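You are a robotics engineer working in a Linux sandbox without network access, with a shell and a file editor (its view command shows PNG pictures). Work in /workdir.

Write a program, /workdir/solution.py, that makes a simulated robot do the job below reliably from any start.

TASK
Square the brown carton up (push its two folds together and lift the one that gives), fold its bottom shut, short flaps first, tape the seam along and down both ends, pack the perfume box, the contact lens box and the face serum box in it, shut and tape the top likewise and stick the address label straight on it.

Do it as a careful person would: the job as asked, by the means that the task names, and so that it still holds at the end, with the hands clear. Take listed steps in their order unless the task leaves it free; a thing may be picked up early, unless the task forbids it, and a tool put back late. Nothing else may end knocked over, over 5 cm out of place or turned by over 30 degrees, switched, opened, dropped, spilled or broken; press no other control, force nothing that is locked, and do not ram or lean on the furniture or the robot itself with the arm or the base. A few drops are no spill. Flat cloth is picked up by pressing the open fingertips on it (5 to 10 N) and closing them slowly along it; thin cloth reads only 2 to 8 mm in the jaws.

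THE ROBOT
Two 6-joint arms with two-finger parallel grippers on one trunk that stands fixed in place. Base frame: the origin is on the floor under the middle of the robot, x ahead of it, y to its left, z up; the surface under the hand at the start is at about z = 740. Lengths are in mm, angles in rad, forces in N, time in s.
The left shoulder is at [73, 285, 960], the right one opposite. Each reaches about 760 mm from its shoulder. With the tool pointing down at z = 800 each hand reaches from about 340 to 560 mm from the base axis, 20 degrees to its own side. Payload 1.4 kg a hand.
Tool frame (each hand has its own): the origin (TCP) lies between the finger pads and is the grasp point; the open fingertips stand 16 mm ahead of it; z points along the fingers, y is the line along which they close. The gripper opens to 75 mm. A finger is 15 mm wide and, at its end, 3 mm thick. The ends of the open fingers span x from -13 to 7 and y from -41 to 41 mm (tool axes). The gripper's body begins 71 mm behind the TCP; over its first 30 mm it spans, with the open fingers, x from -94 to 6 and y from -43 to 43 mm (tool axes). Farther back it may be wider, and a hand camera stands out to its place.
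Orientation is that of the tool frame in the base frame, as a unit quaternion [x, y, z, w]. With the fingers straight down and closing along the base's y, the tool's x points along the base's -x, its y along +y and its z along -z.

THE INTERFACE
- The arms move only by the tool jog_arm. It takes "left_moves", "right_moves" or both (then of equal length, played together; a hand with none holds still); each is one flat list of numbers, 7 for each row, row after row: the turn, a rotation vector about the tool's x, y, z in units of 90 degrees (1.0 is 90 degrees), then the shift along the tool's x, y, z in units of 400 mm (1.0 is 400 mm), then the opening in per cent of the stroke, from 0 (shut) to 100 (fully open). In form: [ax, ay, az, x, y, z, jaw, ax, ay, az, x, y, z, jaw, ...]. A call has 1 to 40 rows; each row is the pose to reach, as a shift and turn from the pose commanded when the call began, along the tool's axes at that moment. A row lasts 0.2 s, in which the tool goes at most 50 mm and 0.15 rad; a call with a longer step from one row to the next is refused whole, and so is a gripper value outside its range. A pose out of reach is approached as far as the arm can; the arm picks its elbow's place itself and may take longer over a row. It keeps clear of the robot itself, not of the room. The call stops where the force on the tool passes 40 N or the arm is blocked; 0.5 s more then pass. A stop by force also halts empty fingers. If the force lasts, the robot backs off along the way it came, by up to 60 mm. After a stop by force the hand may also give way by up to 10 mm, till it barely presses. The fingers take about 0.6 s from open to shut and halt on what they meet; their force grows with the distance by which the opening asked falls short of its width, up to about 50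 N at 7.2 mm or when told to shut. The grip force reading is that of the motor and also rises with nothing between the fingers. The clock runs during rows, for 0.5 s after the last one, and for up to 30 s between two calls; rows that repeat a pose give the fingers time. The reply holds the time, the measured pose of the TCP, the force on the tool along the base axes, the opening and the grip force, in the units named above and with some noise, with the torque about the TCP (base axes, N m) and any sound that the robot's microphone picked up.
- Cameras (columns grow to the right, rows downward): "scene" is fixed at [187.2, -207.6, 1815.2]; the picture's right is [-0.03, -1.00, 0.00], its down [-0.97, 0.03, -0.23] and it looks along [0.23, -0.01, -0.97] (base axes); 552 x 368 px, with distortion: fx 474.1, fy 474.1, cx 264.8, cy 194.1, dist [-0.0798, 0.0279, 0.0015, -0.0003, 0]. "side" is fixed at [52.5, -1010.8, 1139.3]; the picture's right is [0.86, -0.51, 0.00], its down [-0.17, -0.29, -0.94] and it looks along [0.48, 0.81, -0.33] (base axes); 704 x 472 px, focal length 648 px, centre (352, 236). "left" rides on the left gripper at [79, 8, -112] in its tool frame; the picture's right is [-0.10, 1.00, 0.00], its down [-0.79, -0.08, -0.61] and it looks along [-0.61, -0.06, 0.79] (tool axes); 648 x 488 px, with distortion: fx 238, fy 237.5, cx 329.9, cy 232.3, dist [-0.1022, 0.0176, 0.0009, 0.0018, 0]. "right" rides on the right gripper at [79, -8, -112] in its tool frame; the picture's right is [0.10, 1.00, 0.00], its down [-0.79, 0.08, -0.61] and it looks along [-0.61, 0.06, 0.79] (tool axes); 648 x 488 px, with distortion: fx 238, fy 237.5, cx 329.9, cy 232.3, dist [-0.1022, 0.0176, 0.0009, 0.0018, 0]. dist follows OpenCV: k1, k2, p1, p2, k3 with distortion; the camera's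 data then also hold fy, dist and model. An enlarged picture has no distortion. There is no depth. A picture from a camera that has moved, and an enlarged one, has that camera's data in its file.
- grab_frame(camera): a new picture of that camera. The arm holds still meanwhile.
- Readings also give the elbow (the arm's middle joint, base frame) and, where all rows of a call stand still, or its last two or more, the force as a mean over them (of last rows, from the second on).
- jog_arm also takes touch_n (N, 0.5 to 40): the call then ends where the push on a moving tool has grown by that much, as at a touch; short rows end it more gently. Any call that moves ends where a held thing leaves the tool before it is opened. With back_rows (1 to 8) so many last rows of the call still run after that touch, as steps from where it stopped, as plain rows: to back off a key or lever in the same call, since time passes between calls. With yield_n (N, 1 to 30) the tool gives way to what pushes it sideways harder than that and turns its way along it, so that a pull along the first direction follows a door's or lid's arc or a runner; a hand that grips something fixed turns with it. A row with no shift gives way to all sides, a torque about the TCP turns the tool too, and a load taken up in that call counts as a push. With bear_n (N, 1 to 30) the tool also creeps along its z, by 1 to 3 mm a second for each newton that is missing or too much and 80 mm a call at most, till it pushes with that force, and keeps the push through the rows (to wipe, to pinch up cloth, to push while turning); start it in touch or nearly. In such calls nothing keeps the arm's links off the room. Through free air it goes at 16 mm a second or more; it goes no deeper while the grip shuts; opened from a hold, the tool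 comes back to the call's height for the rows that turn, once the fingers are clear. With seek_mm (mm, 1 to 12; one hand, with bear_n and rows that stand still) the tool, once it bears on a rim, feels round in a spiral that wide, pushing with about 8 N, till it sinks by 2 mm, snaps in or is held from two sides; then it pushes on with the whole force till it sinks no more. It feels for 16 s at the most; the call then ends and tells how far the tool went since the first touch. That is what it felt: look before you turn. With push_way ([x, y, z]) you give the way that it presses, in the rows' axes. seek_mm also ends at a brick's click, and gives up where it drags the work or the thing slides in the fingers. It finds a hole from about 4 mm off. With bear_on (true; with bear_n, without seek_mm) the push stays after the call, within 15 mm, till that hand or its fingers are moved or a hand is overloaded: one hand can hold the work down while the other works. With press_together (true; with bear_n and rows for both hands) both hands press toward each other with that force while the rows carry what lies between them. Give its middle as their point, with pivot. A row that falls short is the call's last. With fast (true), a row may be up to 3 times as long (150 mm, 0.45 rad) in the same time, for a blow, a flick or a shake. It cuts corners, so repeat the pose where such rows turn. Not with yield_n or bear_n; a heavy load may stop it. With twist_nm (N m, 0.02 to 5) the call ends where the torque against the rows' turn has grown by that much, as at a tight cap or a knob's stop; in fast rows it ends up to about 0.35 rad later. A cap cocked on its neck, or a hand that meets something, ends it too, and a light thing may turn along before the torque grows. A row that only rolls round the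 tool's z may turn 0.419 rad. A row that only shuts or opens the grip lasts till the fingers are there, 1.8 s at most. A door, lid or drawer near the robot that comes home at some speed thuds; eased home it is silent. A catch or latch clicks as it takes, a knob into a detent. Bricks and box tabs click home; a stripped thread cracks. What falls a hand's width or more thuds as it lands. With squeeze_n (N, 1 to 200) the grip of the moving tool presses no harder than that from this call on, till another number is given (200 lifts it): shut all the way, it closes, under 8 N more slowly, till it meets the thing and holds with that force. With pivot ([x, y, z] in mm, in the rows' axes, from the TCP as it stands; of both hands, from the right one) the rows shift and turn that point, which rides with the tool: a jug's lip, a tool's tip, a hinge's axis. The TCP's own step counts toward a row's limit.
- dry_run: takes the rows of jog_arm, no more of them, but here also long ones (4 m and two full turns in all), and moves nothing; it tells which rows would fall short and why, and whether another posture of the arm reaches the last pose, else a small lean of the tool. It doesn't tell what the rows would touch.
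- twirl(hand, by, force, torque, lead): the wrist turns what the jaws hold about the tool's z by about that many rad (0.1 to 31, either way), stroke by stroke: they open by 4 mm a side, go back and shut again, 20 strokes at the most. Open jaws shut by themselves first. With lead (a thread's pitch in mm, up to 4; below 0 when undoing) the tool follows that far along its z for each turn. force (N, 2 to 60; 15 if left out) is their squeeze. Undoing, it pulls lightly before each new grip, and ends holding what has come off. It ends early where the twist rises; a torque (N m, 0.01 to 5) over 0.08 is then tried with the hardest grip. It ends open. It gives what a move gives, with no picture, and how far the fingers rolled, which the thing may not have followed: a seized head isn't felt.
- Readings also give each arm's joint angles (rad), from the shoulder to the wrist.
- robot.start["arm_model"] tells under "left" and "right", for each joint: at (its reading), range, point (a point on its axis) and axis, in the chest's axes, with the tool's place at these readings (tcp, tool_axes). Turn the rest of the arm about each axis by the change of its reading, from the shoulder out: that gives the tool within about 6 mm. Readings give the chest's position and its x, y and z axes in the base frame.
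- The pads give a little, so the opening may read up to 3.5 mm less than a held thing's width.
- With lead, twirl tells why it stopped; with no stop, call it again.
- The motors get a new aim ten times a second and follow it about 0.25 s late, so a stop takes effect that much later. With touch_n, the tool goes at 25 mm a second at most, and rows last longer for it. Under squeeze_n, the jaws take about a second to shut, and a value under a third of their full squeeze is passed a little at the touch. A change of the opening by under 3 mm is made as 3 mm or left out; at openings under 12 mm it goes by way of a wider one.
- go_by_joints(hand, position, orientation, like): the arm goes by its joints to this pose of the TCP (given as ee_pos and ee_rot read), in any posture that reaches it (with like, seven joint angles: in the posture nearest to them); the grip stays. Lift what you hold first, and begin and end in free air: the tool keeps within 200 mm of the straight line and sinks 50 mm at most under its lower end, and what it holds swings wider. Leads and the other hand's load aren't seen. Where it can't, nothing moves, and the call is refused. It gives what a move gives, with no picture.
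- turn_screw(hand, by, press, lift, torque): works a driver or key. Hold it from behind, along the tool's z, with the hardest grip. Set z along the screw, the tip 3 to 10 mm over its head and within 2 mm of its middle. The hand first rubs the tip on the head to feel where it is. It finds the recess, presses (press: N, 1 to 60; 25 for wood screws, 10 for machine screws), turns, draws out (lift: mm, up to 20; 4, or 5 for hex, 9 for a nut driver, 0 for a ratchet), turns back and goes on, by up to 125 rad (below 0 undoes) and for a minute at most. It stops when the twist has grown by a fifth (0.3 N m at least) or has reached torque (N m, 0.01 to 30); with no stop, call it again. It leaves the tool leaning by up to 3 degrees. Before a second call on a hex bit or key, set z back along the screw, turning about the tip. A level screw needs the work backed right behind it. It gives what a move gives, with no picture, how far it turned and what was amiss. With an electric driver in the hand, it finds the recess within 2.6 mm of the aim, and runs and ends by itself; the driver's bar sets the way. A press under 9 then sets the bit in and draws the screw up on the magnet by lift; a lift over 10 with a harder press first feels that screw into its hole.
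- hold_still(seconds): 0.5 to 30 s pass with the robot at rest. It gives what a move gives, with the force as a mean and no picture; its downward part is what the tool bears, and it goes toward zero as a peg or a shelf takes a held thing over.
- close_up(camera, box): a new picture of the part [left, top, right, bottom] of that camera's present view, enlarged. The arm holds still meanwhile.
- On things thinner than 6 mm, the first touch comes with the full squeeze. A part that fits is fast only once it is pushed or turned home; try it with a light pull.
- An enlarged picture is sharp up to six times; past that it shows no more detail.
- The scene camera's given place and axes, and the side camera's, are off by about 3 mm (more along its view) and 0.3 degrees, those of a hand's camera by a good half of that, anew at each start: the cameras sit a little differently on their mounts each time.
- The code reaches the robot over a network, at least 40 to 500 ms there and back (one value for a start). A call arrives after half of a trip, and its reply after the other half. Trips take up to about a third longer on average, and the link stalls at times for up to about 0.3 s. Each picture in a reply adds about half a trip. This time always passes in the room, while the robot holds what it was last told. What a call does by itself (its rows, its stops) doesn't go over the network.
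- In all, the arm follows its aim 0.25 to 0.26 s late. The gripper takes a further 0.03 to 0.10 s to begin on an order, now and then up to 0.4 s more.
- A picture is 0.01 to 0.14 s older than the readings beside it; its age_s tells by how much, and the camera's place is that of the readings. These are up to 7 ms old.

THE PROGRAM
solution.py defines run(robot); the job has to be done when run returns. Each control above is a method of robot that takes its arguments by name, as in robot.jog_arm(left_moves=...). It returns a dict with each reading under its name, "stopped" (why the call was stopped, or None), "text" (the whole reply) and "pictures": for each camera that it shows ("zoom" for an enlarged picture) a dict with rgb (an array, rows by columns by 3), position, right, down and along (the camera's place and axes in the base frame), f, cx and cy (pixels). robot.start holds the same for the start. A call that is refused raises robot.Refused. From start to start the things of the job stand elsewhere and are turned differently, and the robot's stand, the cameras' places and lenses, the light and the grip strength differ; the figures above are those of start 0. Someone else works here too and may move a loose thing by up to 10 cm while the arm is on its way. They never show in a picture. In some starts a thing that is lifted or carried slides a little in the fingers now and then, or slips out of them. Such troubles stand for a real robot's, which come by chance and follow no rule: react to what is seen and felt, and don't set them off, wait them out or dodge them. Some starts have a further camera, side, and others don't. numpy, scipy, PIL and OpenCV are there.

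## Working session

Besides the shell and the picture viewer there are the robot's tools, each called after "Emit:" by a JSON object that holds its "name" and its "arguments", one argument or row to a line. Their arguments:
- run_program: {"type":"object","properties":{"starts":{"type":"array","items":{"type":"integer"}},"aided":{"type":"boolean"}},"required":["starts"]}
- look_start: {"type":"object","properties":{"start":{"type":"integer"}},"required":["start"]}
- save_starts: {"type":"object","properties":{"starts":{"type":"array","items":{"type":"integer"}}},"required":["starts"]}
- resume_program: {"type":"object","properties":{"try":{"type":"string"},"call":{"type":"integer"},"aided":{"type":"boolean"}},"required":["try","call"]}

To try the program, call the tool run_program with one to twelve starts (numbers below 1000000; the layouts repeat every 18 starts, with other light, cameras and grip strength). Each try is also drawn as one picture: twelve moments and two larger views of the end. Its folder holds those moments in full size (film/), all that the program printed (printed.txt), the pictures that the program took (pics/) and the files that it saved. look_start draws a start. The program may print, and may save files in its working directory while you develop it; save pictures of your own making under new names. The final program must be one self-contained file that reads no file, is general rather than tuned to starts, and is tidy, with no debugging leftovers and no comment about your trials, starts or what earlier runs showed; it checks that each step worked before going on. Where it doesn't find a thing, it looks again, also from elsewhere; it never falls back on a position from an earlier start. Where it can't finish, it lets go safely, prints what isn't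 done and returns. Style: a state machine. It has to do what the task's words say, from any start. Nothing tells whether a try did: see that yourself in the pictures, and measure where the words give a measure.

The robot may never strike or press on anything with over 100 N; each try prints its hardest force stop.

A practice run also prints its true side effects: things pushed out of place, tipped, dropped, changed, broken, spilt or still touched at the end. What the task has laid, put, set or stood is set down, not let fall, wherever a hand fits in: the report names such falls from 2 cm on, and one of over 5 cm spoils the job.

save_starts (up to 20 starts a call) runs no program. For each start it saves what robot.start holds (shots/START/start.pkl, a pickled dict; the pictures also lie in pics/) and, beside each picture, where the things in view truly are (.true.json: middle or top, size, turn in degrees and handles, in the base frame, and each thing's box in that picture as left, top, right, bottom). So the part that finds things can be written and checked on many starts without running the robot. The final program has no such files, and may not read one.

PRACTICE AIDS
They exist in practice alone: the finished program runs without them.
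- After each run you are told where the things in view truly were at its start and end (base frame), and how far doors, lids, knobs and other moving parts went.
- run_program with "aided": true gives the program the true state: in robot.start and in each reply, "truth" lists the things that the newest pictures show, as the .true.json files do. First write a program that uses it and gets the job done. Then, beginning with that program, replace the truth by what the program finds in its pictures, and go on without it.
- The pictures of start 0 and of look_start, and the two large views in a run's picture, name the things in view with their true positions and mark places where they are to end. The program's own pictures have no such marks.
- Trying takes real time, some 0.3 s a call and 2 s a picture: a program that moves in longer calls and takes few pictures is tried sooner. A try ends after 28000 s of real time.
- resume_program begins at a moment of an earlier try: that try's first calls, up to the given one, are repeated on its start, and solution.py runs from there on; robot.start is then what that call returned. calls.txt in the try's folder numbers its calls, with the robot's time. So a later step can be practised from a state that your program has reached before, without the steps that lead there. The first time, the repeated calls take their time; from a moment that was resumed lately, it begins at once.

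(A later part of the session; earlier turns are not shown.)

```bash
cd /workdir && cat dev/gun.py dev/fold.py dev/eyes.py
```

```text
# ---------------------------------------------------------------- the tape gun

# The gun's frame: origin on the table under its middle as it lies on its side, x toward its nose, z along the roll's axis.
ROLL, ROLLER, BLADE, GUN_WEIGHT = vec(36, 7, 54), vec(142, -52, 28), vec(131, -27, 28), (vec(30, 0, 26), 5.5)
HANDLE, HANDLE_GAP, CORE, ROLL_RIM = (vec(-92, -20, 29), vec(63, 10.5, 13.5)), (15, 30), 36.2, 54.6
GUN_BALLS = np.array([(36 + 30 * np.cos(a), 7 + 30 * np.sin(a), z, 24) for a in np.arange(8) * np.pi / 4 for z in (20, 38)]
                     + [(x, -20, 29, 15) for x in (-140, -115, -90, -65, -40)] + [(100, -22, z, 14) for z in (12, 42)], float)
TAPING_GRIP = pose(frame(vec(np.sin(17 * DEG), 0, -np.cos(17 * DEG)), X), (-52, -20, 24))


def guess_gun(view):
    red, amber = view.mask(RED), view.mask(AMBER)
    parts = [(red, disc(36, 7, 34), 0.4), (red, oblong(-145, -40, -28, -12), 0.4), (amber, disc(36, 7, 54), 0.4)]
    G, value = Plan(view, TABLE + 45, 3.0, (200, -900), (850, -150)).match(parts, np.arange(-90, 91, 5) * DEG)
    return G if value > 0.6 else None


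def fit_gun(view, G, reaches=(14, 7, 4)):
    """The pose of the gun that lies on the table, and the share of its edges that were found."""
    edges = joined_edges(ring_edges(ROLL, CORE), box_edges(*HANDLE, apply(inv(G), view.T[:3, 3])))
    x, share, _ = fit_edges(view, edges, view.tint(RED), lambda x: inv(slid(G, x)) @ view.T, (1, 1, 0.01), reaches, 0.08)
    return slid(G, x), share


def fit_grip(view, grip, lifted):
    """The tool's pose in the frame of the gun that it holds, and the share of the roll's edges that were found.

    On the table the gun lies level; once lifted it may turn and slide between the pads.
    """
    free = (np.eye(6) * vec(0, 0.01, 0, 1, 1, 1))[[1, 3, 4, 5] if lifted else [3, 4, 5]]
    core = ring_edges(ROLL, CORE)
    for edges, reaches in ((core, (30, 16, 8)), (joined_edges(core, ring_edges(ROLL, ROLL_RIM)), (8, 4, 3))):
        x, share, _ = fit_edges(view, edges, view.tint(RED), lambda x: nudged(grip, x @ free) @ view.mount,
                                np.ones(len(free)), reaches, 0.1)
        grip = nudged(grip, x @ free)
    return grip, share


def gun_box(G):
    return G @ pose(np.eye(3), (0, 0, 29)), vec(155, 64, 29)


def holding_gun(arms, G, grip):
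    """The aim at which the right hand holds the gun at G."""
    return arms.exerting(RIGHT, G @ grip, (apply(inv(grip), GUN_WEIGHT[0]), GUN_WEIGHT[1] * Z))


def check_grip(arms, eyes, grip):
    """How the gun sits in the hand now."""
    if not HANDLE_GAP[0] < arms.gap(RIGHT) < HANDLE_GAP[1]:
        arms.load[RIGHT] = None
        raise Trouble("the tape gun has left the hand")
    seen, share = fit_grip(eyes.look(RIGHT), grip, True)
    grip = seen if share > 0.2 else grip
    arms.load[RIGHT] = carried(grip, GUN_BALLS)
    return grip


def grasp_gun(arms, eyes, G, grip, boxes):
    """Shuts the fingers on the handle. Returns where the gun lies and how it sits in the hand."""
    arms.grip(RIGHT, 55, squeeze_n=200)
    arms.travel(RIGHT, shifted(G @ grip, 70 * Z), boxes + [gun_box(G)], keep=15, guarded=False)
    for heights in ((48, 36), (24, 12, 0)):
        G, share = fit_gun(eyes.look(RIGHT), G, (24, 12, 6, 3))
        note("gun", G[:2, 3], share)
        if share < 0.35 or not arms.lower(RIGHT, [shifted(G @ grip, up * Z) for up in heights], 60):
            raise Trouble("the tape gun isn't where it was")
    arms.settle({RIGHT: G @ grip})
    arms.grip(RIGHT, 0)
    arms.rest()
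    if not HANDLE_GAP[0] < arms.gap(RIGHT) < HANDLE_GAP[1]:
        raise Trouble("the fingers missed the tape gun's handle")
    return G, fit_grip(eyes.look(RIGHT), grip, False)[0]


def take_gun(arms, eyes, G, boxes):
    """Lifts the gun for taping. Returns where it lay and how it sits in the hand."""
    G, grip = grasp_gun(arms, eyes, G, TAPING_GRIP, boxes)
    arms.load[RIGHT] = carried(grip, GUN_BALLS)
    for heights in ((0, 25), (90,)):
        arms.move(RIGHT, *[holding_gun(arms, shifted(G, up * Z), grip) for up in heights], speed=50)
        grip = check_grip(arms, eyes, grip)
    note("grip", difference(TAPING_GRIP, grip) / vec(DEG, DEG, DEG, 1, 1, 1))
    return G, grip


def gun_spare(arms, G, boxes):
    """The room that the right hand has in lifting the gun from there for taping."""
    steps = [(holding_gun(arms, shifted(G, up * Z), TAPING_GRIP), boxes, []) for up in (0, 90)]
    return score(arms, RIGHT, steps, 55, None, 20, -np.inf) - 4


def shove_posture(arms, G, goal, boxes):
    """A grip on the handle with which the gun can be moved from G to the goal; at(gun, height)."""

    def at(option, gun, up=0):
        flip, lean, x = option
        return shifted(gun, up * Z) @ pose(frame(vec(np.sin(lean * DEG), 0, -np.cos(lean * DEG)), flip * X), (x, -20, 27))

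    options = (-1, 25, -58), (1, 17, -52), (-1, 35, -58), (-1, 15, -66), (1, 5, -60), (-1, 45, -58), (1, 28, -52), (-1, 53, -58)
    return choose(arms, RIGHT, at, options, lambda at: [(at(gun, up), boxes, []) for gun in (G, goal) for up in (0, 70)], 55, 8)


def shove_gun(arms, eyes, G, goal, boxes):
    """Moves the gun a short way, just clear of the table. Returns where it lay."""
    at = need(shove_posture(arms, G, goal, boxes), "move the tape gun")
    G, grip = grasp_gun(arms, eyes, G, at(np.eye(4)), boxes)
    arms.move(RIGHT, *[holding_gun(arms, shifted(blend(G, goal, s), 4 * Z), grip) for s in (0, 0.5, 1)], speed=40, spin=0.3)
    arms.move(RIGHT, goal @ grip, speed=20)
    arms.grip(RIGHT, 50)
    arms.shift(RIGHT, 70 * Z, speed=60)
    return G


def put_gun(arms, eyes, G, grip, boxes):
    """Lays the gun on its side at G."""
    arms.travel(RIGHT, holding_gun(arms, shifted(G, 45 * Z), grip), boxes, keep=15, guarded=False)
    grip = check_grip(arms, eyes, grip)
    arms.move(RIGHT, holding_gun(arms, shifted(G, 3 * Z), grip), speed=50)
    arms.move(RIGHT, G @ grip, speed=20)
    arms.grip(RIGHT, 50)
    arms.load[RIGHT] = None
    arms.shift(RIGHT, 70 * Z, speed=60)

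# ---------------------------------------------------------------- folding one end

OVERFOLD, ROLLED, GABLE, HALF_SHUT, JAMMED = 150.0, 78.0, 45.0, 30.0, 16.0


def hold_posture(arms, K, hand, boxes):
    """A pinch from above on the near long flap; at(bend, back)."""
    end, i = K.upper, K.facing(-K.far)

    def at(option, bend, back=0):
        lean, aside, flip = option
        crease, along, way, _ = K.flap(end, i, bend * DEG)
        own = along * np.sign(K.T[:3, :3] @ along @ K.left) * SIDE[hand]
        z = -way * np.cos(lean * DEG) - own * np.sin(lean * DEG)
        return K.T @ placed(frame(z, flip * own), crease + way * (FLAP - 32 + back) + own * aside)

    def steps(at):
        now = K.flaps[end][i] / DEG
        return [(at(*step), boxes, K.without((end, i))) for step in ((now, 50), (now, 0), (-17, 0))]

    return choose(arms, hand, at, choices((35, 45, 25, 55), (40, 55, 25), (1, -1)), steps, 40, 15)


def splay_posture(arms, K, boxes, others):
    """The right fingertips inside the far long flap; at(gap, radius)."""
    end, i = K.upper, K.facing(K.far)

    def at(option, gap, radius=55):
        lean, pitch, spin, aside = option
        crease, _, way, out = K.flap(end, i)
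        R = rot(K.left, -pitch * DEG) @ leaning(-K.left, lean, -K.left) @ rot(Z, -spin * DEG)
        return placed(R, apply(K.T, crease + way * radius - out * (BOARD / 2 + 2 + gap)) - K.left * aside, (-1.5, 0, 16))

    def steps(at):
        return [(at(30, 95), boxes + K.panels(), []), (at(20), boxes, K.without((end, i))),
                (at(-25), boxes, K.without((end, i))), (at(-70, 43), [], [])]

    options = choices((20, 10, 30), (25, 35, 15), (0, 20, -20, 40, -40), (20, 0, 35))
    return choose(arms, RIGHT, at, options, steps, 0, 12, others)


def short_posture(arms, K, hand, boxes, others):
    """Fingertips on a short flap, close to the held long one; at(bend, gap, inset)."""
    end, own = K.upper, SIDE[hand] * K.left
    i, near = K.facing(own), K.facing(-K.far)
    square = K.copy()
    square.skew = np.pi / 2
    square.T = shifted(K.T, K.T[:3, :3] @ (K.wall(near)[0] - square.wall(near)[0]))

    def at(option, bend, gap=0, inset=9):
        first, last, pitch, spin = option
        crease, _, way, out = square.flap(end, i, bend * DEG)
        lean = np.interp(bend, (0, 90, OVERFOLD), (first, last, 4))
        inset = np.interp(bend, (60, 120), (inset, 20))
        R = rot(K.left, -pitch * DEG) @ leaning(own, lean, -K.far) @ rot(Z, spin * DEG * SIDE[hand])
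        return placed(R, apply(square.T, crease + way * 55 + out * (BOARD / 2 + 1.5 + gap)) + K.far * (inset - WIDE / 2), (5, 0, 16))

    def steps(at):
        rest = square.without((end, i), (end, near), (0, near))
        return [(at(0, 30, 20), boxes + K.panels(), [])] + [(at(b), boxes, rest) for b in np.linspace(0, OVERFOLD, 5)]

    return choose(arms, hand, at, choices((40, 30, 50), (25, 15, 30), (-3, -8, 0), (0, 8, -8)), steps, 0, 8, others)


def corner_posture(arms, K, i, boxes, goal=ROLLED):
    """The left hand's pinch on the corner of a long flap; at(bend, back, carton)."""
    end = K.upper

    def at(lean, bend, back=0, carton=K):
        crease, along, way, _ = K.flap(end, i, bend * DEG)
        own = along * np.sign(K.T[:3, :3] @ along @ K.left)
        R = frame(-way * np.cos(lean * DEG) - own * np.sin(lean * DEG), -way)
        return carton.T @ placed(R, crease + way * 56 + own * (FLAP_HALF[0] - 22), (0, 0, 10 + back))

    def steps(at):
        now, rest = K.flaps[end][i] / DEG, K.without((end, i))
        return ([(at(now, 45), boxes, rest), (at(GABLE, 45), boxes, rest)]
                + [(at(b), boxes, rest) for b in np.linspace(now, goal, 4)])

    return choose(arms, LEFT, at, (80, 72, 86, 64), steps, 4, 6)


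def shorts_spare(arms, K, boxes):
    """The least room that the hands have in folding the upper short flaps of a carton that stands there."""
    spare = []
    for hand in HANDS:
        hold = hold_posture(arms, K, hand, boxes)
        others = arms.balls(hand, hold.at(-5), 4)
        spare += [hold.spare - 8, short_posture(arms, K, OTHER[hand], boxes, others).spare - 4]
        if hand == LEFT:
            spare.append(splay_posture(arms, K, boxes, others).spare - 6)
        if min(spare) < -10:
            break
    return min(spare)


def longs_spare(arms, K, boxes):
    """The same for the long flaps that are still upright."""
    K, spare = K.copy(), np.inf
    for i in (K.facing(-K.far), K.facing(K.far)):
        if K.flaps[K.upper][i] < HALF_SHUT * DEG:
            spare = min(spare, corner_posture(arms, K, i, boxes).spare)
            K.flaps[K.upper][i] = GABLE * DEG
    return spare


def pinch(arms, hand, above, on, boxes, opening, squeeze):
    """Takes the board between the fingers."""
    arms.grip(hand, opening, squeeze_n=200)
    arms.travel(hand, above, boxes, keep=12)
    arms.move(hand, on, speed=70)
    arms.grip(hand, 0, squeeze_n=squeeze)
    note("pinch", hand, arms.gap(hand), arms.miss(hand))
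    if not 0.6 < arms.gap(hand) < 6:
        arms.grip(hand, opening, squeeze_n=200)
        arms.move(hand, above, speed=70)
        raise Trouble(f"the {hand} hand didn't get hold of the flap")


@contextmanager
def holding(arms, K, hand, boxes):
    """Holds the carton by its near long flap, bent a little outward, for as long as the other hand works."""
    end, near = K.upper, K.facing(-K.far)
    hold = need(hold_posture(arms, K, hand, boxes), "hold the carton")
    now = K.flaps[end][near] / DEG
    pinch(arms, hand, hold(now, 50), hold(now), boxes + K.panels(), 45, 30)
    arms.move(hand, hold(-5), speed=40)
    K.flaps[end][near] = -5 * DEG
    try:
        yield hold
    finally:
        arms.move(hand, hold(-2), speed=40)
        arms.grip(hand, 40, squeeze_n=200)
        arms.move(hand, hold(-2, 50), speed=80)
        K.flaps[end][near] = -2 * DEG


def splay(arms, K, hold, boxes, more):
    """Bends both long flaps outward, the far one by some mm more than usual, so that the short ones pass between them."""
    at = need(splay_posture(arms, K, boxes, arms.balls(LEFT)), "bend the far flap outward")
    arms.grip(RIGHT, 0, squeeze_n=200)
    arms.travel(RIGHT, at(30, 95), boxes + K.panels(), keep=10, guarded=False)
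    arms.move(RIGHT, at(15), at(0), speed=60)
    push = [shifted(at(0), d * K.far - d * d / 400 * Z) for d in np.linspace(20, more + (70 if K.upper == BOTTOM else 61), 4)]
    arms.follow({RIGHT: push, LEFT: [hold(b) for b in (-8, -11, -14, -17)]}, speed=50)
    note("splayed", arms.miss(RIGHT), arms.miss(LEFT))
    arms.follow({RIGHT: push[2::-1] + [at(15), at(30, 95)], LEFT: [hold(b) for b in (-14, -11, -8, -5)]}, speed=70)
    K.flaps[K.upper][K.facing(K.far)] = -2 * DEG


def fold_short(arms, K, hand, boxes):
    """Pushes a short flap well into the carton and keeps it there, so that it springs back to about level."""
    at = need(short_posture(arms, K, hand, boxes, arms.balls(OTHER[hand])), "fold a short flap")
    i = K.facing(SIDE[hand] * K.left)
    now = min(K.flaps[K.upper][i] / DEG, 70)
    arms.grip(hand, 0, squeeze_n=200)
    arms.travel(hand, at(now, 30, 20), boxes + K.panels(), keep=10, guarded=False)
    bends = [now] + [bend for bend in (30, 45, 65, 90, 120, OVERFOLD) if bend > now + 5]
    for first, last in zip(bends, bends[1:]):
        arms.move(hand, *[at(b) for b in np.linspace(first, last, 3)], speed=50)
        note("short", last, arms.miss(hand) @ rot(Z, K.yaw * DEG), arms.felt(hand, TIP) @ rot(Z, K.yaw * DEG), np.linalg.norm(arms.felt(hand, TIP)))
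        if np.linalg.norm(arms.felt(hand, TIP)) > JAMMED:
            arms.move(hand, *[at(b, 5) for b in np.linspace(last, now, 4)], at(now, 30, 20), speed=60)
            raise Trouble(f"the {hand} short flap has jammed")
    arms.rest(10)
    arms.move(hand, at(130), at(110), at(90), at(70), at(55, 25), speed=60)
    K.flaps[K.upper][i] = 87 * DEG


def fold_shorts(arms, K, hand, boxes, failures):
    """Folds the short flap on the hand's side. The long ones are splayed for the first, and again where one has jammed."""
    if hand == LEFT and failures:
        with holding(arms, K, LEFT, boxes) as hold:
            splay(arms, K, hold, boxes, 6 * failures)
    with holding(arms, K, OTHER[hand], boxes) as hold:
        if hand == RIGHT:
            splay(arms, K, hold, boxes, 6 * failures)
        fold_short(arms, K, hand, boxes)


def fold_long(arms, K, i, boxes):
    """Rolls a long flap down by its corner, so far that it stays half shut."""
    at = need(corner_posture(arms, K, i, boxes), "fold a long flap", -3)
    now = K.flaps[K.upper][i] / DEG
    pinch(arms, LEFT, at(now, 45), at(now), boxes + K.panels(), 30, 35)
    for bend in (12, 24, 36, 48, 60, 70, ROLLED, ROLLED):
        if bend > now:
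            arms.press_through({LEFT: [at(bend)]})
            note("long", bend, arms.miss(LEFT), arms.miss(LEFT, at(bend)))
    arms.rest(8)
    arms.press_through({LEFT: [at(65), at(55), at(48)]})
    arms.move(LEFT, at(GABLE), speed=40)
    arms.grip(LEFT, 22, squeeze_n=200)
    arms.move(LEFT, at(GABLE, 45), speed=60)
    K.flaps[K.upper][i] = GABLE * DEG

# ---------------------------------------------------------------- cameras and calibration

FIX_SPREAD = np.r_[np.full(6, 2.5 * DEG), 10, 10, 6]
MODEL_SPREAD = np.r_[np.full(3, 0.25 * DEG), np.full(3, 1.2)]


class Eyes:
    """Takes pictures and gives each its camera's true pose."""

    def __init__(self, robot, arms):
        self.robot, self.arms = robot, arms
        pictures = robot.start["pictures"]
        self.mount = {h: inv(arms.raw(h)) @ View(pictures[h]).T for h in HANDS}
        self.lens = {name: View(pictures[name]) for name in (*HANDS, "scene")}
        self.white = {}

    def look(self, camera):
        reply = self.robot.grab_frame(camera=camera)
        data = reply["pictures"][camera]
        if camera not in HANDS:
            view = View(data)
            self.white[camera] = view.white
            return view
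        raw = View(data, white=np.ones(3)).T @ inv(self.mount[camera])
        view = View(data, self.arms.true(camera, raw) @ self.mount[camera])
        view.raw, view.mount = raw, self.mount[camera]
        view.hidden = own_hand(view, self.arms.gap(camera))
        return view

    def zoom(self, point, radius):
        """An enlarged scene picture round a point."""
        lens = self.lens["scene"]
        middle = lens.project(point)
        half = radius * lens.f[0] / np.linalg.norm(lens.T[:3, 3] - point) * vec(1.3, 1)
        box = np.r_[np.maximum(middle - half, 0), np.minimum(middle + half, lens.size)]
        reply = self.robot.close_up(camera="scene", box=[int(v) for v in box])
        return View(reply["pictures"]["zoom"], white=self.white["scene"])

    def sight(self, point):
        """An enlarged picture for finding the carton in, but for what the arms hide."""
        view = self.zoom(point, 200)
        balls = []
        for hand in HANDS:
            _, joints, _ = chain(hand, self.arms.solve(hand, self.arms.at(hand))[0])
            balls += [self.arms.balls(hand), [np.r_[joints[1] + s * (joints[2] - joints[1]), 45] for s in np.linspace(0, 1, 6)]]
        return Sight(view, covered(view, np.vstack(balls)))

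    def go_looking(self, hand, point, way, distances, boxes):
        """Takes the hand to where its camera sees a point, looking about that way."""
        arms, others = self.arms, self.arms.balls(OTHER[hand])
        tilts = [np.eye(3)] + [rot(axis, a * DEG) for a in (15, 30) for axis in (-Y, X, -X, Y)]
        for tilt, distance, yaw in choices(tilts, distances, sorted(range(-180, 180, 20), key=abs)):
            sight = tilt @ unit(way)
            T = pose(frame(sight, rot(Z, yaw * DEG + 0.01) @ -Y) @ rot(X, -0.3), point - sight * distance) @ inv(self.mount[hand])
            if arms.solve(hand, T)[1] > 0.1 and arms.room(hand, T, boxes, others, STROKE) > 25:
                arms.grip(hand, STROKE, squeeze_n=200)
                return arms.travel(hand, T, boxes, guarded=False)
        raise Trouble(f"the {hand} camera can't get a view")

    def viewpoints(self, hand, middle, boxes, count=7):
        """Poses from which the hand's camera sees a point, unlike enough to tell all joint offsets apart."""
        arms, others = self.arms, self.arms.balls(OTHER[hand])
        poses = []
        for _ in range(4000):
            R = down(*arms.random.uniform((-100, -40, -55), (100, 40, 55)))
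            sight = R @ unit(vec(-0.33, 0, 1.0))
            T = placed(R, middle - sight * arms.random.uniform(250, 360), self.mount[hand][:3, 3])
            if sight[2] < -0.6 and 200 < T[0, 3] < 540 and arms.solve(hand, T)[1] > 0.15:
                if arms.room(hand, T, boxes, others) > 60:
                    poses.append((T, self.sensitivity(hand, T)))
            if len(poses) == 60:
                break
        known, chosen = np.eye(9), []
        for _ in range(min(count, len(poses))):
            T, J = poses.pop(int(np.argmax([np.linalg.slogdet(known + J.T @ J)[1] for _, J in poses])))
            known += J.T @ J
            chosen.append(T)
        return sorted(chosen, key=lambda T: arms.solve(hand, T)[0][5])

    def sensitivity(self, hand, T):
        base = self.arms.true(hand, T, np.zeros(9)) @ self.mount[hand]
        moved = [self.arms.true(hand, T, step) @ self.mount[hand] for step in np.diag(FIX_SPREAD) / 10]
        return np.array([difference(base, M) / MODEL_SPREAD for M in moved]).T * 10

    def calibrate(self, hand, sights):
        """Fits the arm's offsets to sights: (tool pose read, camera pose seen, that fit's normal matrix).

        Returns each sight's misfit.
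        """
        spreads = [np.linalg.inv(normal / 9 + 1e-6 * np.eye(6)) + np.diag(MODEL_SPREAD ** 2) for _, _, normal in sights]
        weights = [np.linalg.inv(np.linalg.cholesky(spread)) for spread in spreads]

        def misses(x):
            rows = [weight @ difference(seen, self.arms.true(hand, raw, x * FIX_SPREAD) @ self.mount[hand])
                    for (raw, seen, _), weight in zip(sights, weights)]
            return np.concatenate(rows + [x])

        fit = least_squares(misses, self.arms.fix[hand] / FIX_SPREAD, loss="soft_l1", f_scale=2.0)
        self.arms.fix[hand] = fit.x * FIX_SPREAD
        return np.linalg.norm(fit.fun[:-9].reshape(-1, 6), axis=1)


def difference(A, B):
    """The turn and shift that lead from A to B, in A's axes."""
    D = inv(A) @ B
    return np.r_[rotvec(D[:3, :3]), D[:3, 3]]
```

```bash
cd /workdir && cat dev/tape.py && grep -n "def \|^class " dev/arms.py dev/moves.py dev/cam.py dev/flat.py dev/carton.py
```

```text
# ---------------------------------------------------------------- taping

PAST_END, TAIL, HEELED = HALF[0] + 12, 46.0, 60.0


def gun_at(K, s, u, beta):
    """The gun with its roller s to the left of the carton's middle and u over its top, tilted by beta from hanging."""
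    nose = -Z * np.cos(beta * DEG) - K.left * np.sin(beta * DEG)
    return placed(frame(-K.far, nose), K.middle + s * K.left + (HALF[1] + u) * Z, ROLLER)


def straddle_posture(arms, K, boxes):
    """The open left hand astride the seam; at(height)."""

    def at(lean, up):
        return placed(leaning(K.left, lean, K.left), K.middle + 60 * K.left + (WALL_HALF[0] + BOARD / 2 + up) * Z, (5, 0, 16))

    return choose(arms, LEFT, at, (35, 45, 25), lambda at: [(at(up), boxes, []) for up in (70, 0)], 75, 12)


def pin_posture(arms, K, grip, boxes):
    """The left fingertips on the far flap, out of the gun's way; at(height)."""
    sweep = np.vstack([arms.balls(RIGHT, gun_at(K, *stop) @ grip, 22) for stop in
                       ((0, 12, 0), (50, 12, 10), (100, 5, 30), (125, 10, 46), (120, -55, 50), (125, -55, 15))])

    def at(option, up):
        s, lean, way, spin = option
        away = K.left * np.cos(way * DEG) + K.far * np.sin(way * DEG)
        return placed(leaning(away, lean, away) @ rot(Z, spin * DEG), K.middle + s * K.left + 56 * K.far + (HALF[1] + up) * Z, (3, 0, 16))

    options = choices((20, 0, 40), (45, 38), (45, 60, 75), (-45, -70, -90))
    return choose(arms, LEFT, at, options, lambda at: [(at(up), boxes, []) for up in (30, -12)], 0, 20, sweep)


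def taping_spare(arms, K, boxes):
    """The least room that the hands have in taping a carton that stands there."""
    held, arms.load[RIGHT] = arms.load[RIGHT], carried(TAPING_GRIP, GUN_BALLS)
    stops = ((-160, -45, -30), (-PAST_END, -TAIL, -30), (-PAST_END, 25, -15), (-60, 12, -6), (0, 12, 0), (45, 12, 10), (95, 12, 30),
             (PAST_END + 10, 15, 50), (PAST_END - 25, -TAIL, HEELED), (PAST_END, -TAIL, 26), (HALF[0] + 45, 60, 15))
    steps = [(gun_at(K, *stop) @ TAPING_GRIP, boxes, []) for stop in stops]
    wrist = max(arms.solve(RIGHT, T)[0][4] for T, _, _ in steps) / DEG
    spare = [score(arms, RIGHT, steps, 22, None, 20, -np.inf) - 8, 2 * (163 - wrist)]
    if min(spare) > -10:
        spare += [straddle_posture(arms, K, boxes).spare - 6, pin_posture(arms, K, TAPING_GRIP, boxes).spare - 10]
    arms.load[RIGHT] = held
    return min(spare)


class Taper:
    """Lays one strip with the gun in the right hand, from the right end wall over the seam to the left one.

    A stop of the roller is (s, u, beta, along, up): its place as in gun_at, and its push in newtons.
    """

    def __init__(self, arms, eyes, K, grip, boxes):
        self.arms, self.eyes, self.K, self.grip, self.boxes = arms, eyes, K, grip, boxes
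        self.axes = np.column_stack([K.far, K.left, Z])
        self.aside = 0.0

    def aim(self, s, u, beta, along=0, up=0):
        pushes = (GUN_WEIGHT[0], GUN_WEIGHT[1] * Z), (ROLLER, along * self.K.left + up * Z)
        T = shifted(gun_at(self.K, s, u, beta), self.aside * self.K.far) @ self.grip
        return self.arms.exerting(RIGHT, T, *[(apply(inv(self.grip), p), force) for p, force in pushes])

    def lead(self, *stop, speed=30):
        """Takes the roller to a stop and tells where it got to: beyond the seam, to the left, above the top."""
        arms = self.arms
        arms.move(RIGHT, self.aim(*stop), speed=speed)
        where = (apply(arms.at(RIGHT) @ inv(self.grip), ROLLER) - self.K.middle) @ self.axes - HALF[1] * Z
        self.aside -= 0.4 * np.clip(where[0], -6, 6)
        self.grip = check_grip(arms, self.eyes, self.grip)
        G = arms.at(RIGHT) @ inv(self.grip)
        where = (apply(G, ROLLER) - self.K.middle) @ self.axes - HALF[1] * Z
        0 and note("roller", np.round(stop).astype(int), where, (G[:3, 2] @ self.axes)[1:] / DEG, "grip", difference(TAPING_GRIP, self.grip)[1] / DEG, self.grip[[0, 2], 3], self.aside)
        return where

    def reach(self, s, u, beta, way, there):
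        """Leads the roller on, against the tape's pull, till it is there."""
        for pull in (0.5, 2, 3.5, 5):
            if there(self.lead(s, u, beta, *np.multiply(way, pull))):
                return
        raise Trouble("the roller didn't get round the corner")

    def flatten(self):
        arms = self.arms
        at = need(straddle_posture(arms, self.K, self.boxes), "hold the flaps down")
        arms.grip(LEFT, STROKE, squeeze_n=200)
        arms.travel(LEFT, at(75), self.boxes + self.K.panels(), keep=10)
        for up, gap in ((40, 75), (28, 72), (18, 62), (9, 50), (3, 40), (0, 36)):
            arms.jaw[LEFT] = gap / STROKE * 100
            arms.press_through({LEFT: [at(up)]})
        arms.move(LEFT, arms.exerting(LEFT, arms.aim(LEFT), (TIP, -9 * Z)), speed=40)
        note("flat", arms.miss(LEFT, at(0)) @ self.axes, arms.felt(LEFT, TIP) @ self.axes)
        self.K.flaps[self.K.upper][:] = np.pi / 2
        return at

    def stick(self):
        """Presses the tape's end on the right wall and rolls up it; the tape is heard once it holds."""
        for push in (6, 8, 11):
            self.lead(-PAST_END - 22, -TAIL, -30, speed=60)
            self.lead(-PAST_END - 10, -TAIL, -30, speed=60)
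            self.arms.heard = ""
            self.lead(-PAST_END, -TAIL, -30, push, 0)
            self.lead(-PAST_END, -26, -26, push, 1)
            self.lead(-PAST_END, -8, -22, push - 1, 1.5)
            if "rip" in self.arms.heard:
                return
        raise Trouble("the tape didn't stick to the end wall")

    def pin(self):
        """Moves the left hand out of the seam's way, and holds the carton down with it."""
        arms = self.arms
        at = need(pin_posture(arms, self.K, self.grip, self.boxes), "hold the carton down")
        arms.grip(LEFT, 0)
        arms.travel(LEFT, at(30), self.boxes + self.K.panels(), keep=10, guarded=False)
        arms.move(LEFT, at(2), speed=50)
        before = arms.miss(LEFT, at(0))
        arms.move(LEFT, arms.exerting(LEFT, at(0), (TIP, -15 * Z)), speed=40)
        sway = (arms.miss(LEFT, at(0)) - before) @ self.K.far
        note("pin", before @ self.axes, arms.miss(LEFT, at(0)) @ self.axes, arms.felt(LEFT, TIP) @ self.axes)
        if abs(sway) > 6 and self.K.upper == BOTTOM:
            self.K.T = shifted(self.K.T, sway * self.K.far)
        return at

    def cut(self):
        """Tips the gun till its blade bites."""
        self.arms.heard = ""
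        for beta in (48, 40, 32, 24):
            blade = gun_at(self.K, 0, 0, beta)[:3, :3] @ (BLADE - ROLLER) @ self.K.left
            self.lead(HALF[0] + max(12, -blade), -TAIL, beta, -4.5, -1.5, speed=40)
            if "snap" in self.arms.heard:
                return

    def lay(self):
        arms = self.arms
        arms.travel(RIGHT, self.aim(-160, -TAIL, -30), self.boxes + self.K.panels(), keep=20)
        astride = self.flatten()
        self.grip = check_grip(arms, self.eyes, self.grip)
        self.stick()
        self.reach(-PAST_END, 20, -15, (0, 1), lambda where: where[2] > 15)
        self.reach(-100, 18, -12, (1, 0.3), lambda where: where[1] > -106 and where[2] > 11)
        for s in (-95, -72, -48, -24, 0):
            self.lead(s, 12, s / 10, 0.7, -7)
        arms.move(LEFT, shifted(astride(45), 15 * self.K.left), speed=60)
        pin = self.pin()
        for s, beta in ((24, 5), (48, 12), (72, 21), (94, 30)):
            self.lead(s, 12, beta, 0.7, -7)
        self.lead(102, 13, 36, 0.7, 0)
        self.reach(PAST_END + 6, 13, 50, (1, 0), lambda where: where[1] > PAST_END + 2)
        self.reach(PAST_END + 6, -3, HEELED, (0.3, -1), lambda where: where[2] < 0)
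        for u in (-10, -28, -TAIL):
            self.lead(PAST_END, u, HEELED, -6, -1.5)
        self.cut()
        self.lead(HALF[0] + 55, -TAIL, 30)
        self.lead(HALF[0] + 55, 60, 20, speed=60)
        arms.travel(RIGHT, self.aim(-100, 60, -10), self.boxes + self.K.panels(), keep=20, guarded=False)
        arms.move(LEFT, pin(30), speed=50)


def seam_taped(view, K):
    """The share of the seam's length along which the picture shows tape."""
    top = pose(frame(Z, K.left), K.middle + HALF[1] * Z)
    mask = view.mask(TAPE)
    return np.mean([shows(view, mask, face(top, s - 8, s + 8, -18, 18, 0))[0] > 0.5 for s in np.linspace(-90, 90, 10)])


def tail_taped(arms, eyes, K, hand, boxes):
    """The share of tape, as the hand's camera sees it, on the upper part of the end wall on its side."""
    own = SIDE[hand] * K.left
    wall = pose(frame(own, -Z), K.middle + HALF[0] * own + HALF[1] * Z)
    eyes.go_looking(hand, wall[:3, 3] - 20 * Z, -own - 0.8 * Z, (200, 240, 170), boxes)
    view = eyes.look(hand)
    keep(view, "tail")
    return shows(view, view.mask(TAPE), face(wall, 6, 30, -16, 16, 0))[0]
dev/arms.py:14:class Trouble(Exception):
dev/arms.py:18:class Stopped(Trouble):
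dev/arms.py:22:class Spent(Trouble):
dev/arms.py:26:def down(yaw=0.0, pitch=0.0, roll=0.0):
dev/arms.py:34:def placed(R, point, on_tool=TIP):
dev/arms.py:39:class Arms:
dev/arms.py:42:    def __init__(self, robot):
dev/arms.py:53:    def raw(self, hand):
dev/arms.py:56:    def joints(self, hand):
dev/arms.py:59:    def true(self, hand, T, fix=None):
dev/arms.py:63:    def solve(self, hand, T):
dev/arms.py:69:    def forward(self, hand, q):
dev/arms.py:72:    def at(self, hand):
dev/arms.py:75:    def aim(self, hand):
dev/arms.py:78:    def miss(self, hand, T=None):
dev/arms.py:82:    def gap(self, hand):
dev/arms.py:85:    def force(self, hand):
dev/arms.py:88:    def balls(self, hand, T=None, gap=None):
dev/arms.py:92:    def rest(self, seconds=0.5):
dev/arms.py:95:    def play(self, paths, jaws=None, **options):
dev/arms.py:128:    def regain(self, hand):
dev/arms.py:139:    def follow(self, ways, speed=150.0, spin=0.5, jaws=None, **options):
dev/arms.py:159:    def move(self, hand, *way, **options):
dev/arms.py:162:    def shift(self, hand, by, **options):
dev/arms.py:165:    def lower(self, hand, poses, speed=70.0):
dev/arms.py:174:    def back_off(self, hand, way=None):
dev/arms.py:179:        def free(P):
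dev/arms.py:188:    def grip(self, hand, opening, **options):
dev/arms.py:192:    def settle(self, goals, within=0.6, tries=3):
dev/arms.py:203:    def levers(self, hand, T, on_tool):
dev/arms.py:208:    def exerting(self, hand, T, *pushes):
dev/arms.py:213:    def felt(self, hand, on_tool, *known):
dev/arms.py:220:    def press_through(self, ways, speed=50.0):
dev/arms.py:229:    def own_room(self, hand, T, balls):
dev/arms.py:235:    def room(self, hand, T, boxes, others, gap=None):
dev/arms.py:240:    def route(self, hand, goal, boxes, keep=20.0):
dev/arms.py:251:        def poses(a, b):
dev/arms.py:255:        def clear(a, b):
dev/arms.py:263:        def lifted(T, q):
dev/arms.py:267:        def length(stops):
dev/arms.py:270:        def joined(stops):
dev/arms.py:288:    def travel(self, hand, goal, boxes, keep=20.0, guarded=True):
dev/moves.py:7:def choices(*ranges):
dev/moves.py:13:def score(arms, hand, steps, gap, others, enough, beat):
dev/moves.py:32:def choose(arms, hand, at, options, steps, gap, enough, others=None):
dev/moves.py:45:def need(posture, what, least=0.0):
dev/moves.py:52:def leaning(away, lean, x):
dev/moves.py:57:def carton_room(K, boxes):
dev/moves.py:63:def bearing(arms, hand, T, force):
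dev/moves.py:68:def touch_down(arms, goals, force):
dev/cam.py:10:class View:
dev/cam.py:13:    def __init__(self, data, T=None, white=None):
dev/cam.py:27:    def table_white(self):
dev/cam.py:38:    def mask(self, colour):
dev/cam.py:41:    def project(self, points, T=None):
dev/cam.py:53:    def rays(self, pixels):
dev/cam.py:59:    def on_level(self, pixels, z):
dev/cam.py:63:    def inside(self, px, margin=0):
dev/cam.py:66:    def at(self, image, px):
dev/cam.py:70:    def sample(self, image, points):
dev/cam.py:73:    def tint(self, colour):
dev/cam.py:79:def grid(origin, du, dv, nu, nv):
dev/cam.py:84:class Plan:
dev/cam.py:87:    def __init__(self, view, z, step=2.0, low=(120, -850), high=(800, 520)):
dev/cam.py:93:    def of(self, image):
dev/cam.py:96:    def patches(self, mask, least, close=5):
dev/cam.py:105:    def match(self, parts, yaws):
dev/cam.py:125:def oblong(x0, x1, y0, y1):
dev/cam.py:129:def disc(x, y, radius):
dev/cam.py:134:def rectangle(points):
dev/cam.py:140:def edge_points(corners, step=5.0):
dev/cam.py:151:def find_edges(view, T, image, points, along, outward, reach, least):
dev/cam.py:168:def own_hand(view, gap):
dev/cam.py:181:def nudged(T, x):
dev/cam.py:185:def fit_edges(view, edges, image, place, size, reaches, least=0.2):
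dev/cam.py:199:        def misses(y):
dev/cam.py:207:def slid(C, x):
dev/cam.py:212:def box_edges(middle, half, eye, step=4.0):
dev/cam.py:224:def ring_edges(middle, radius):
dev/cam.py:230:def joined_edges(*parts):
dev/flat.py:12:def flat_edges():
dev/flat.py:18:def guess_flat(view):
dev/flat.py:25:def fit_flat(view, C):
dev/flat.py:32:def fit_camera(view, C, reaches=(32, 20, 10, 5, 3)):
dev/carton.py:11:class Carton:
dev/carton.py:18:    def __init__(self, T, skew=np.pi / 2, flaps=None):
dev/carton.py:22:    def copy(self, T=None):
dev/carton.py:25:    def wall(self, i):
dev/carton.py:33:    def flap(self, end, i, angle=None):
dev/carton.py:40:    def panels(self):
dev/carton.py:54:    def without(self, *flaps):
dev/carton.py:60:    def middle(self):
dev/carton.py:64:    def left(self):
dev/carton.py:69:    def far(self):
dev/carton.py:73:    def yaw(self):
dev/carton.py:77:    def lying(self):
dev/carton.py:81:    def upper(self):
dev/carton.py:85:    def facing(self, way):
dev/carton.py:89:    def moved(self, x, y, yaw):
dev/carton.py:93:    def set_down(self, T=None):
```

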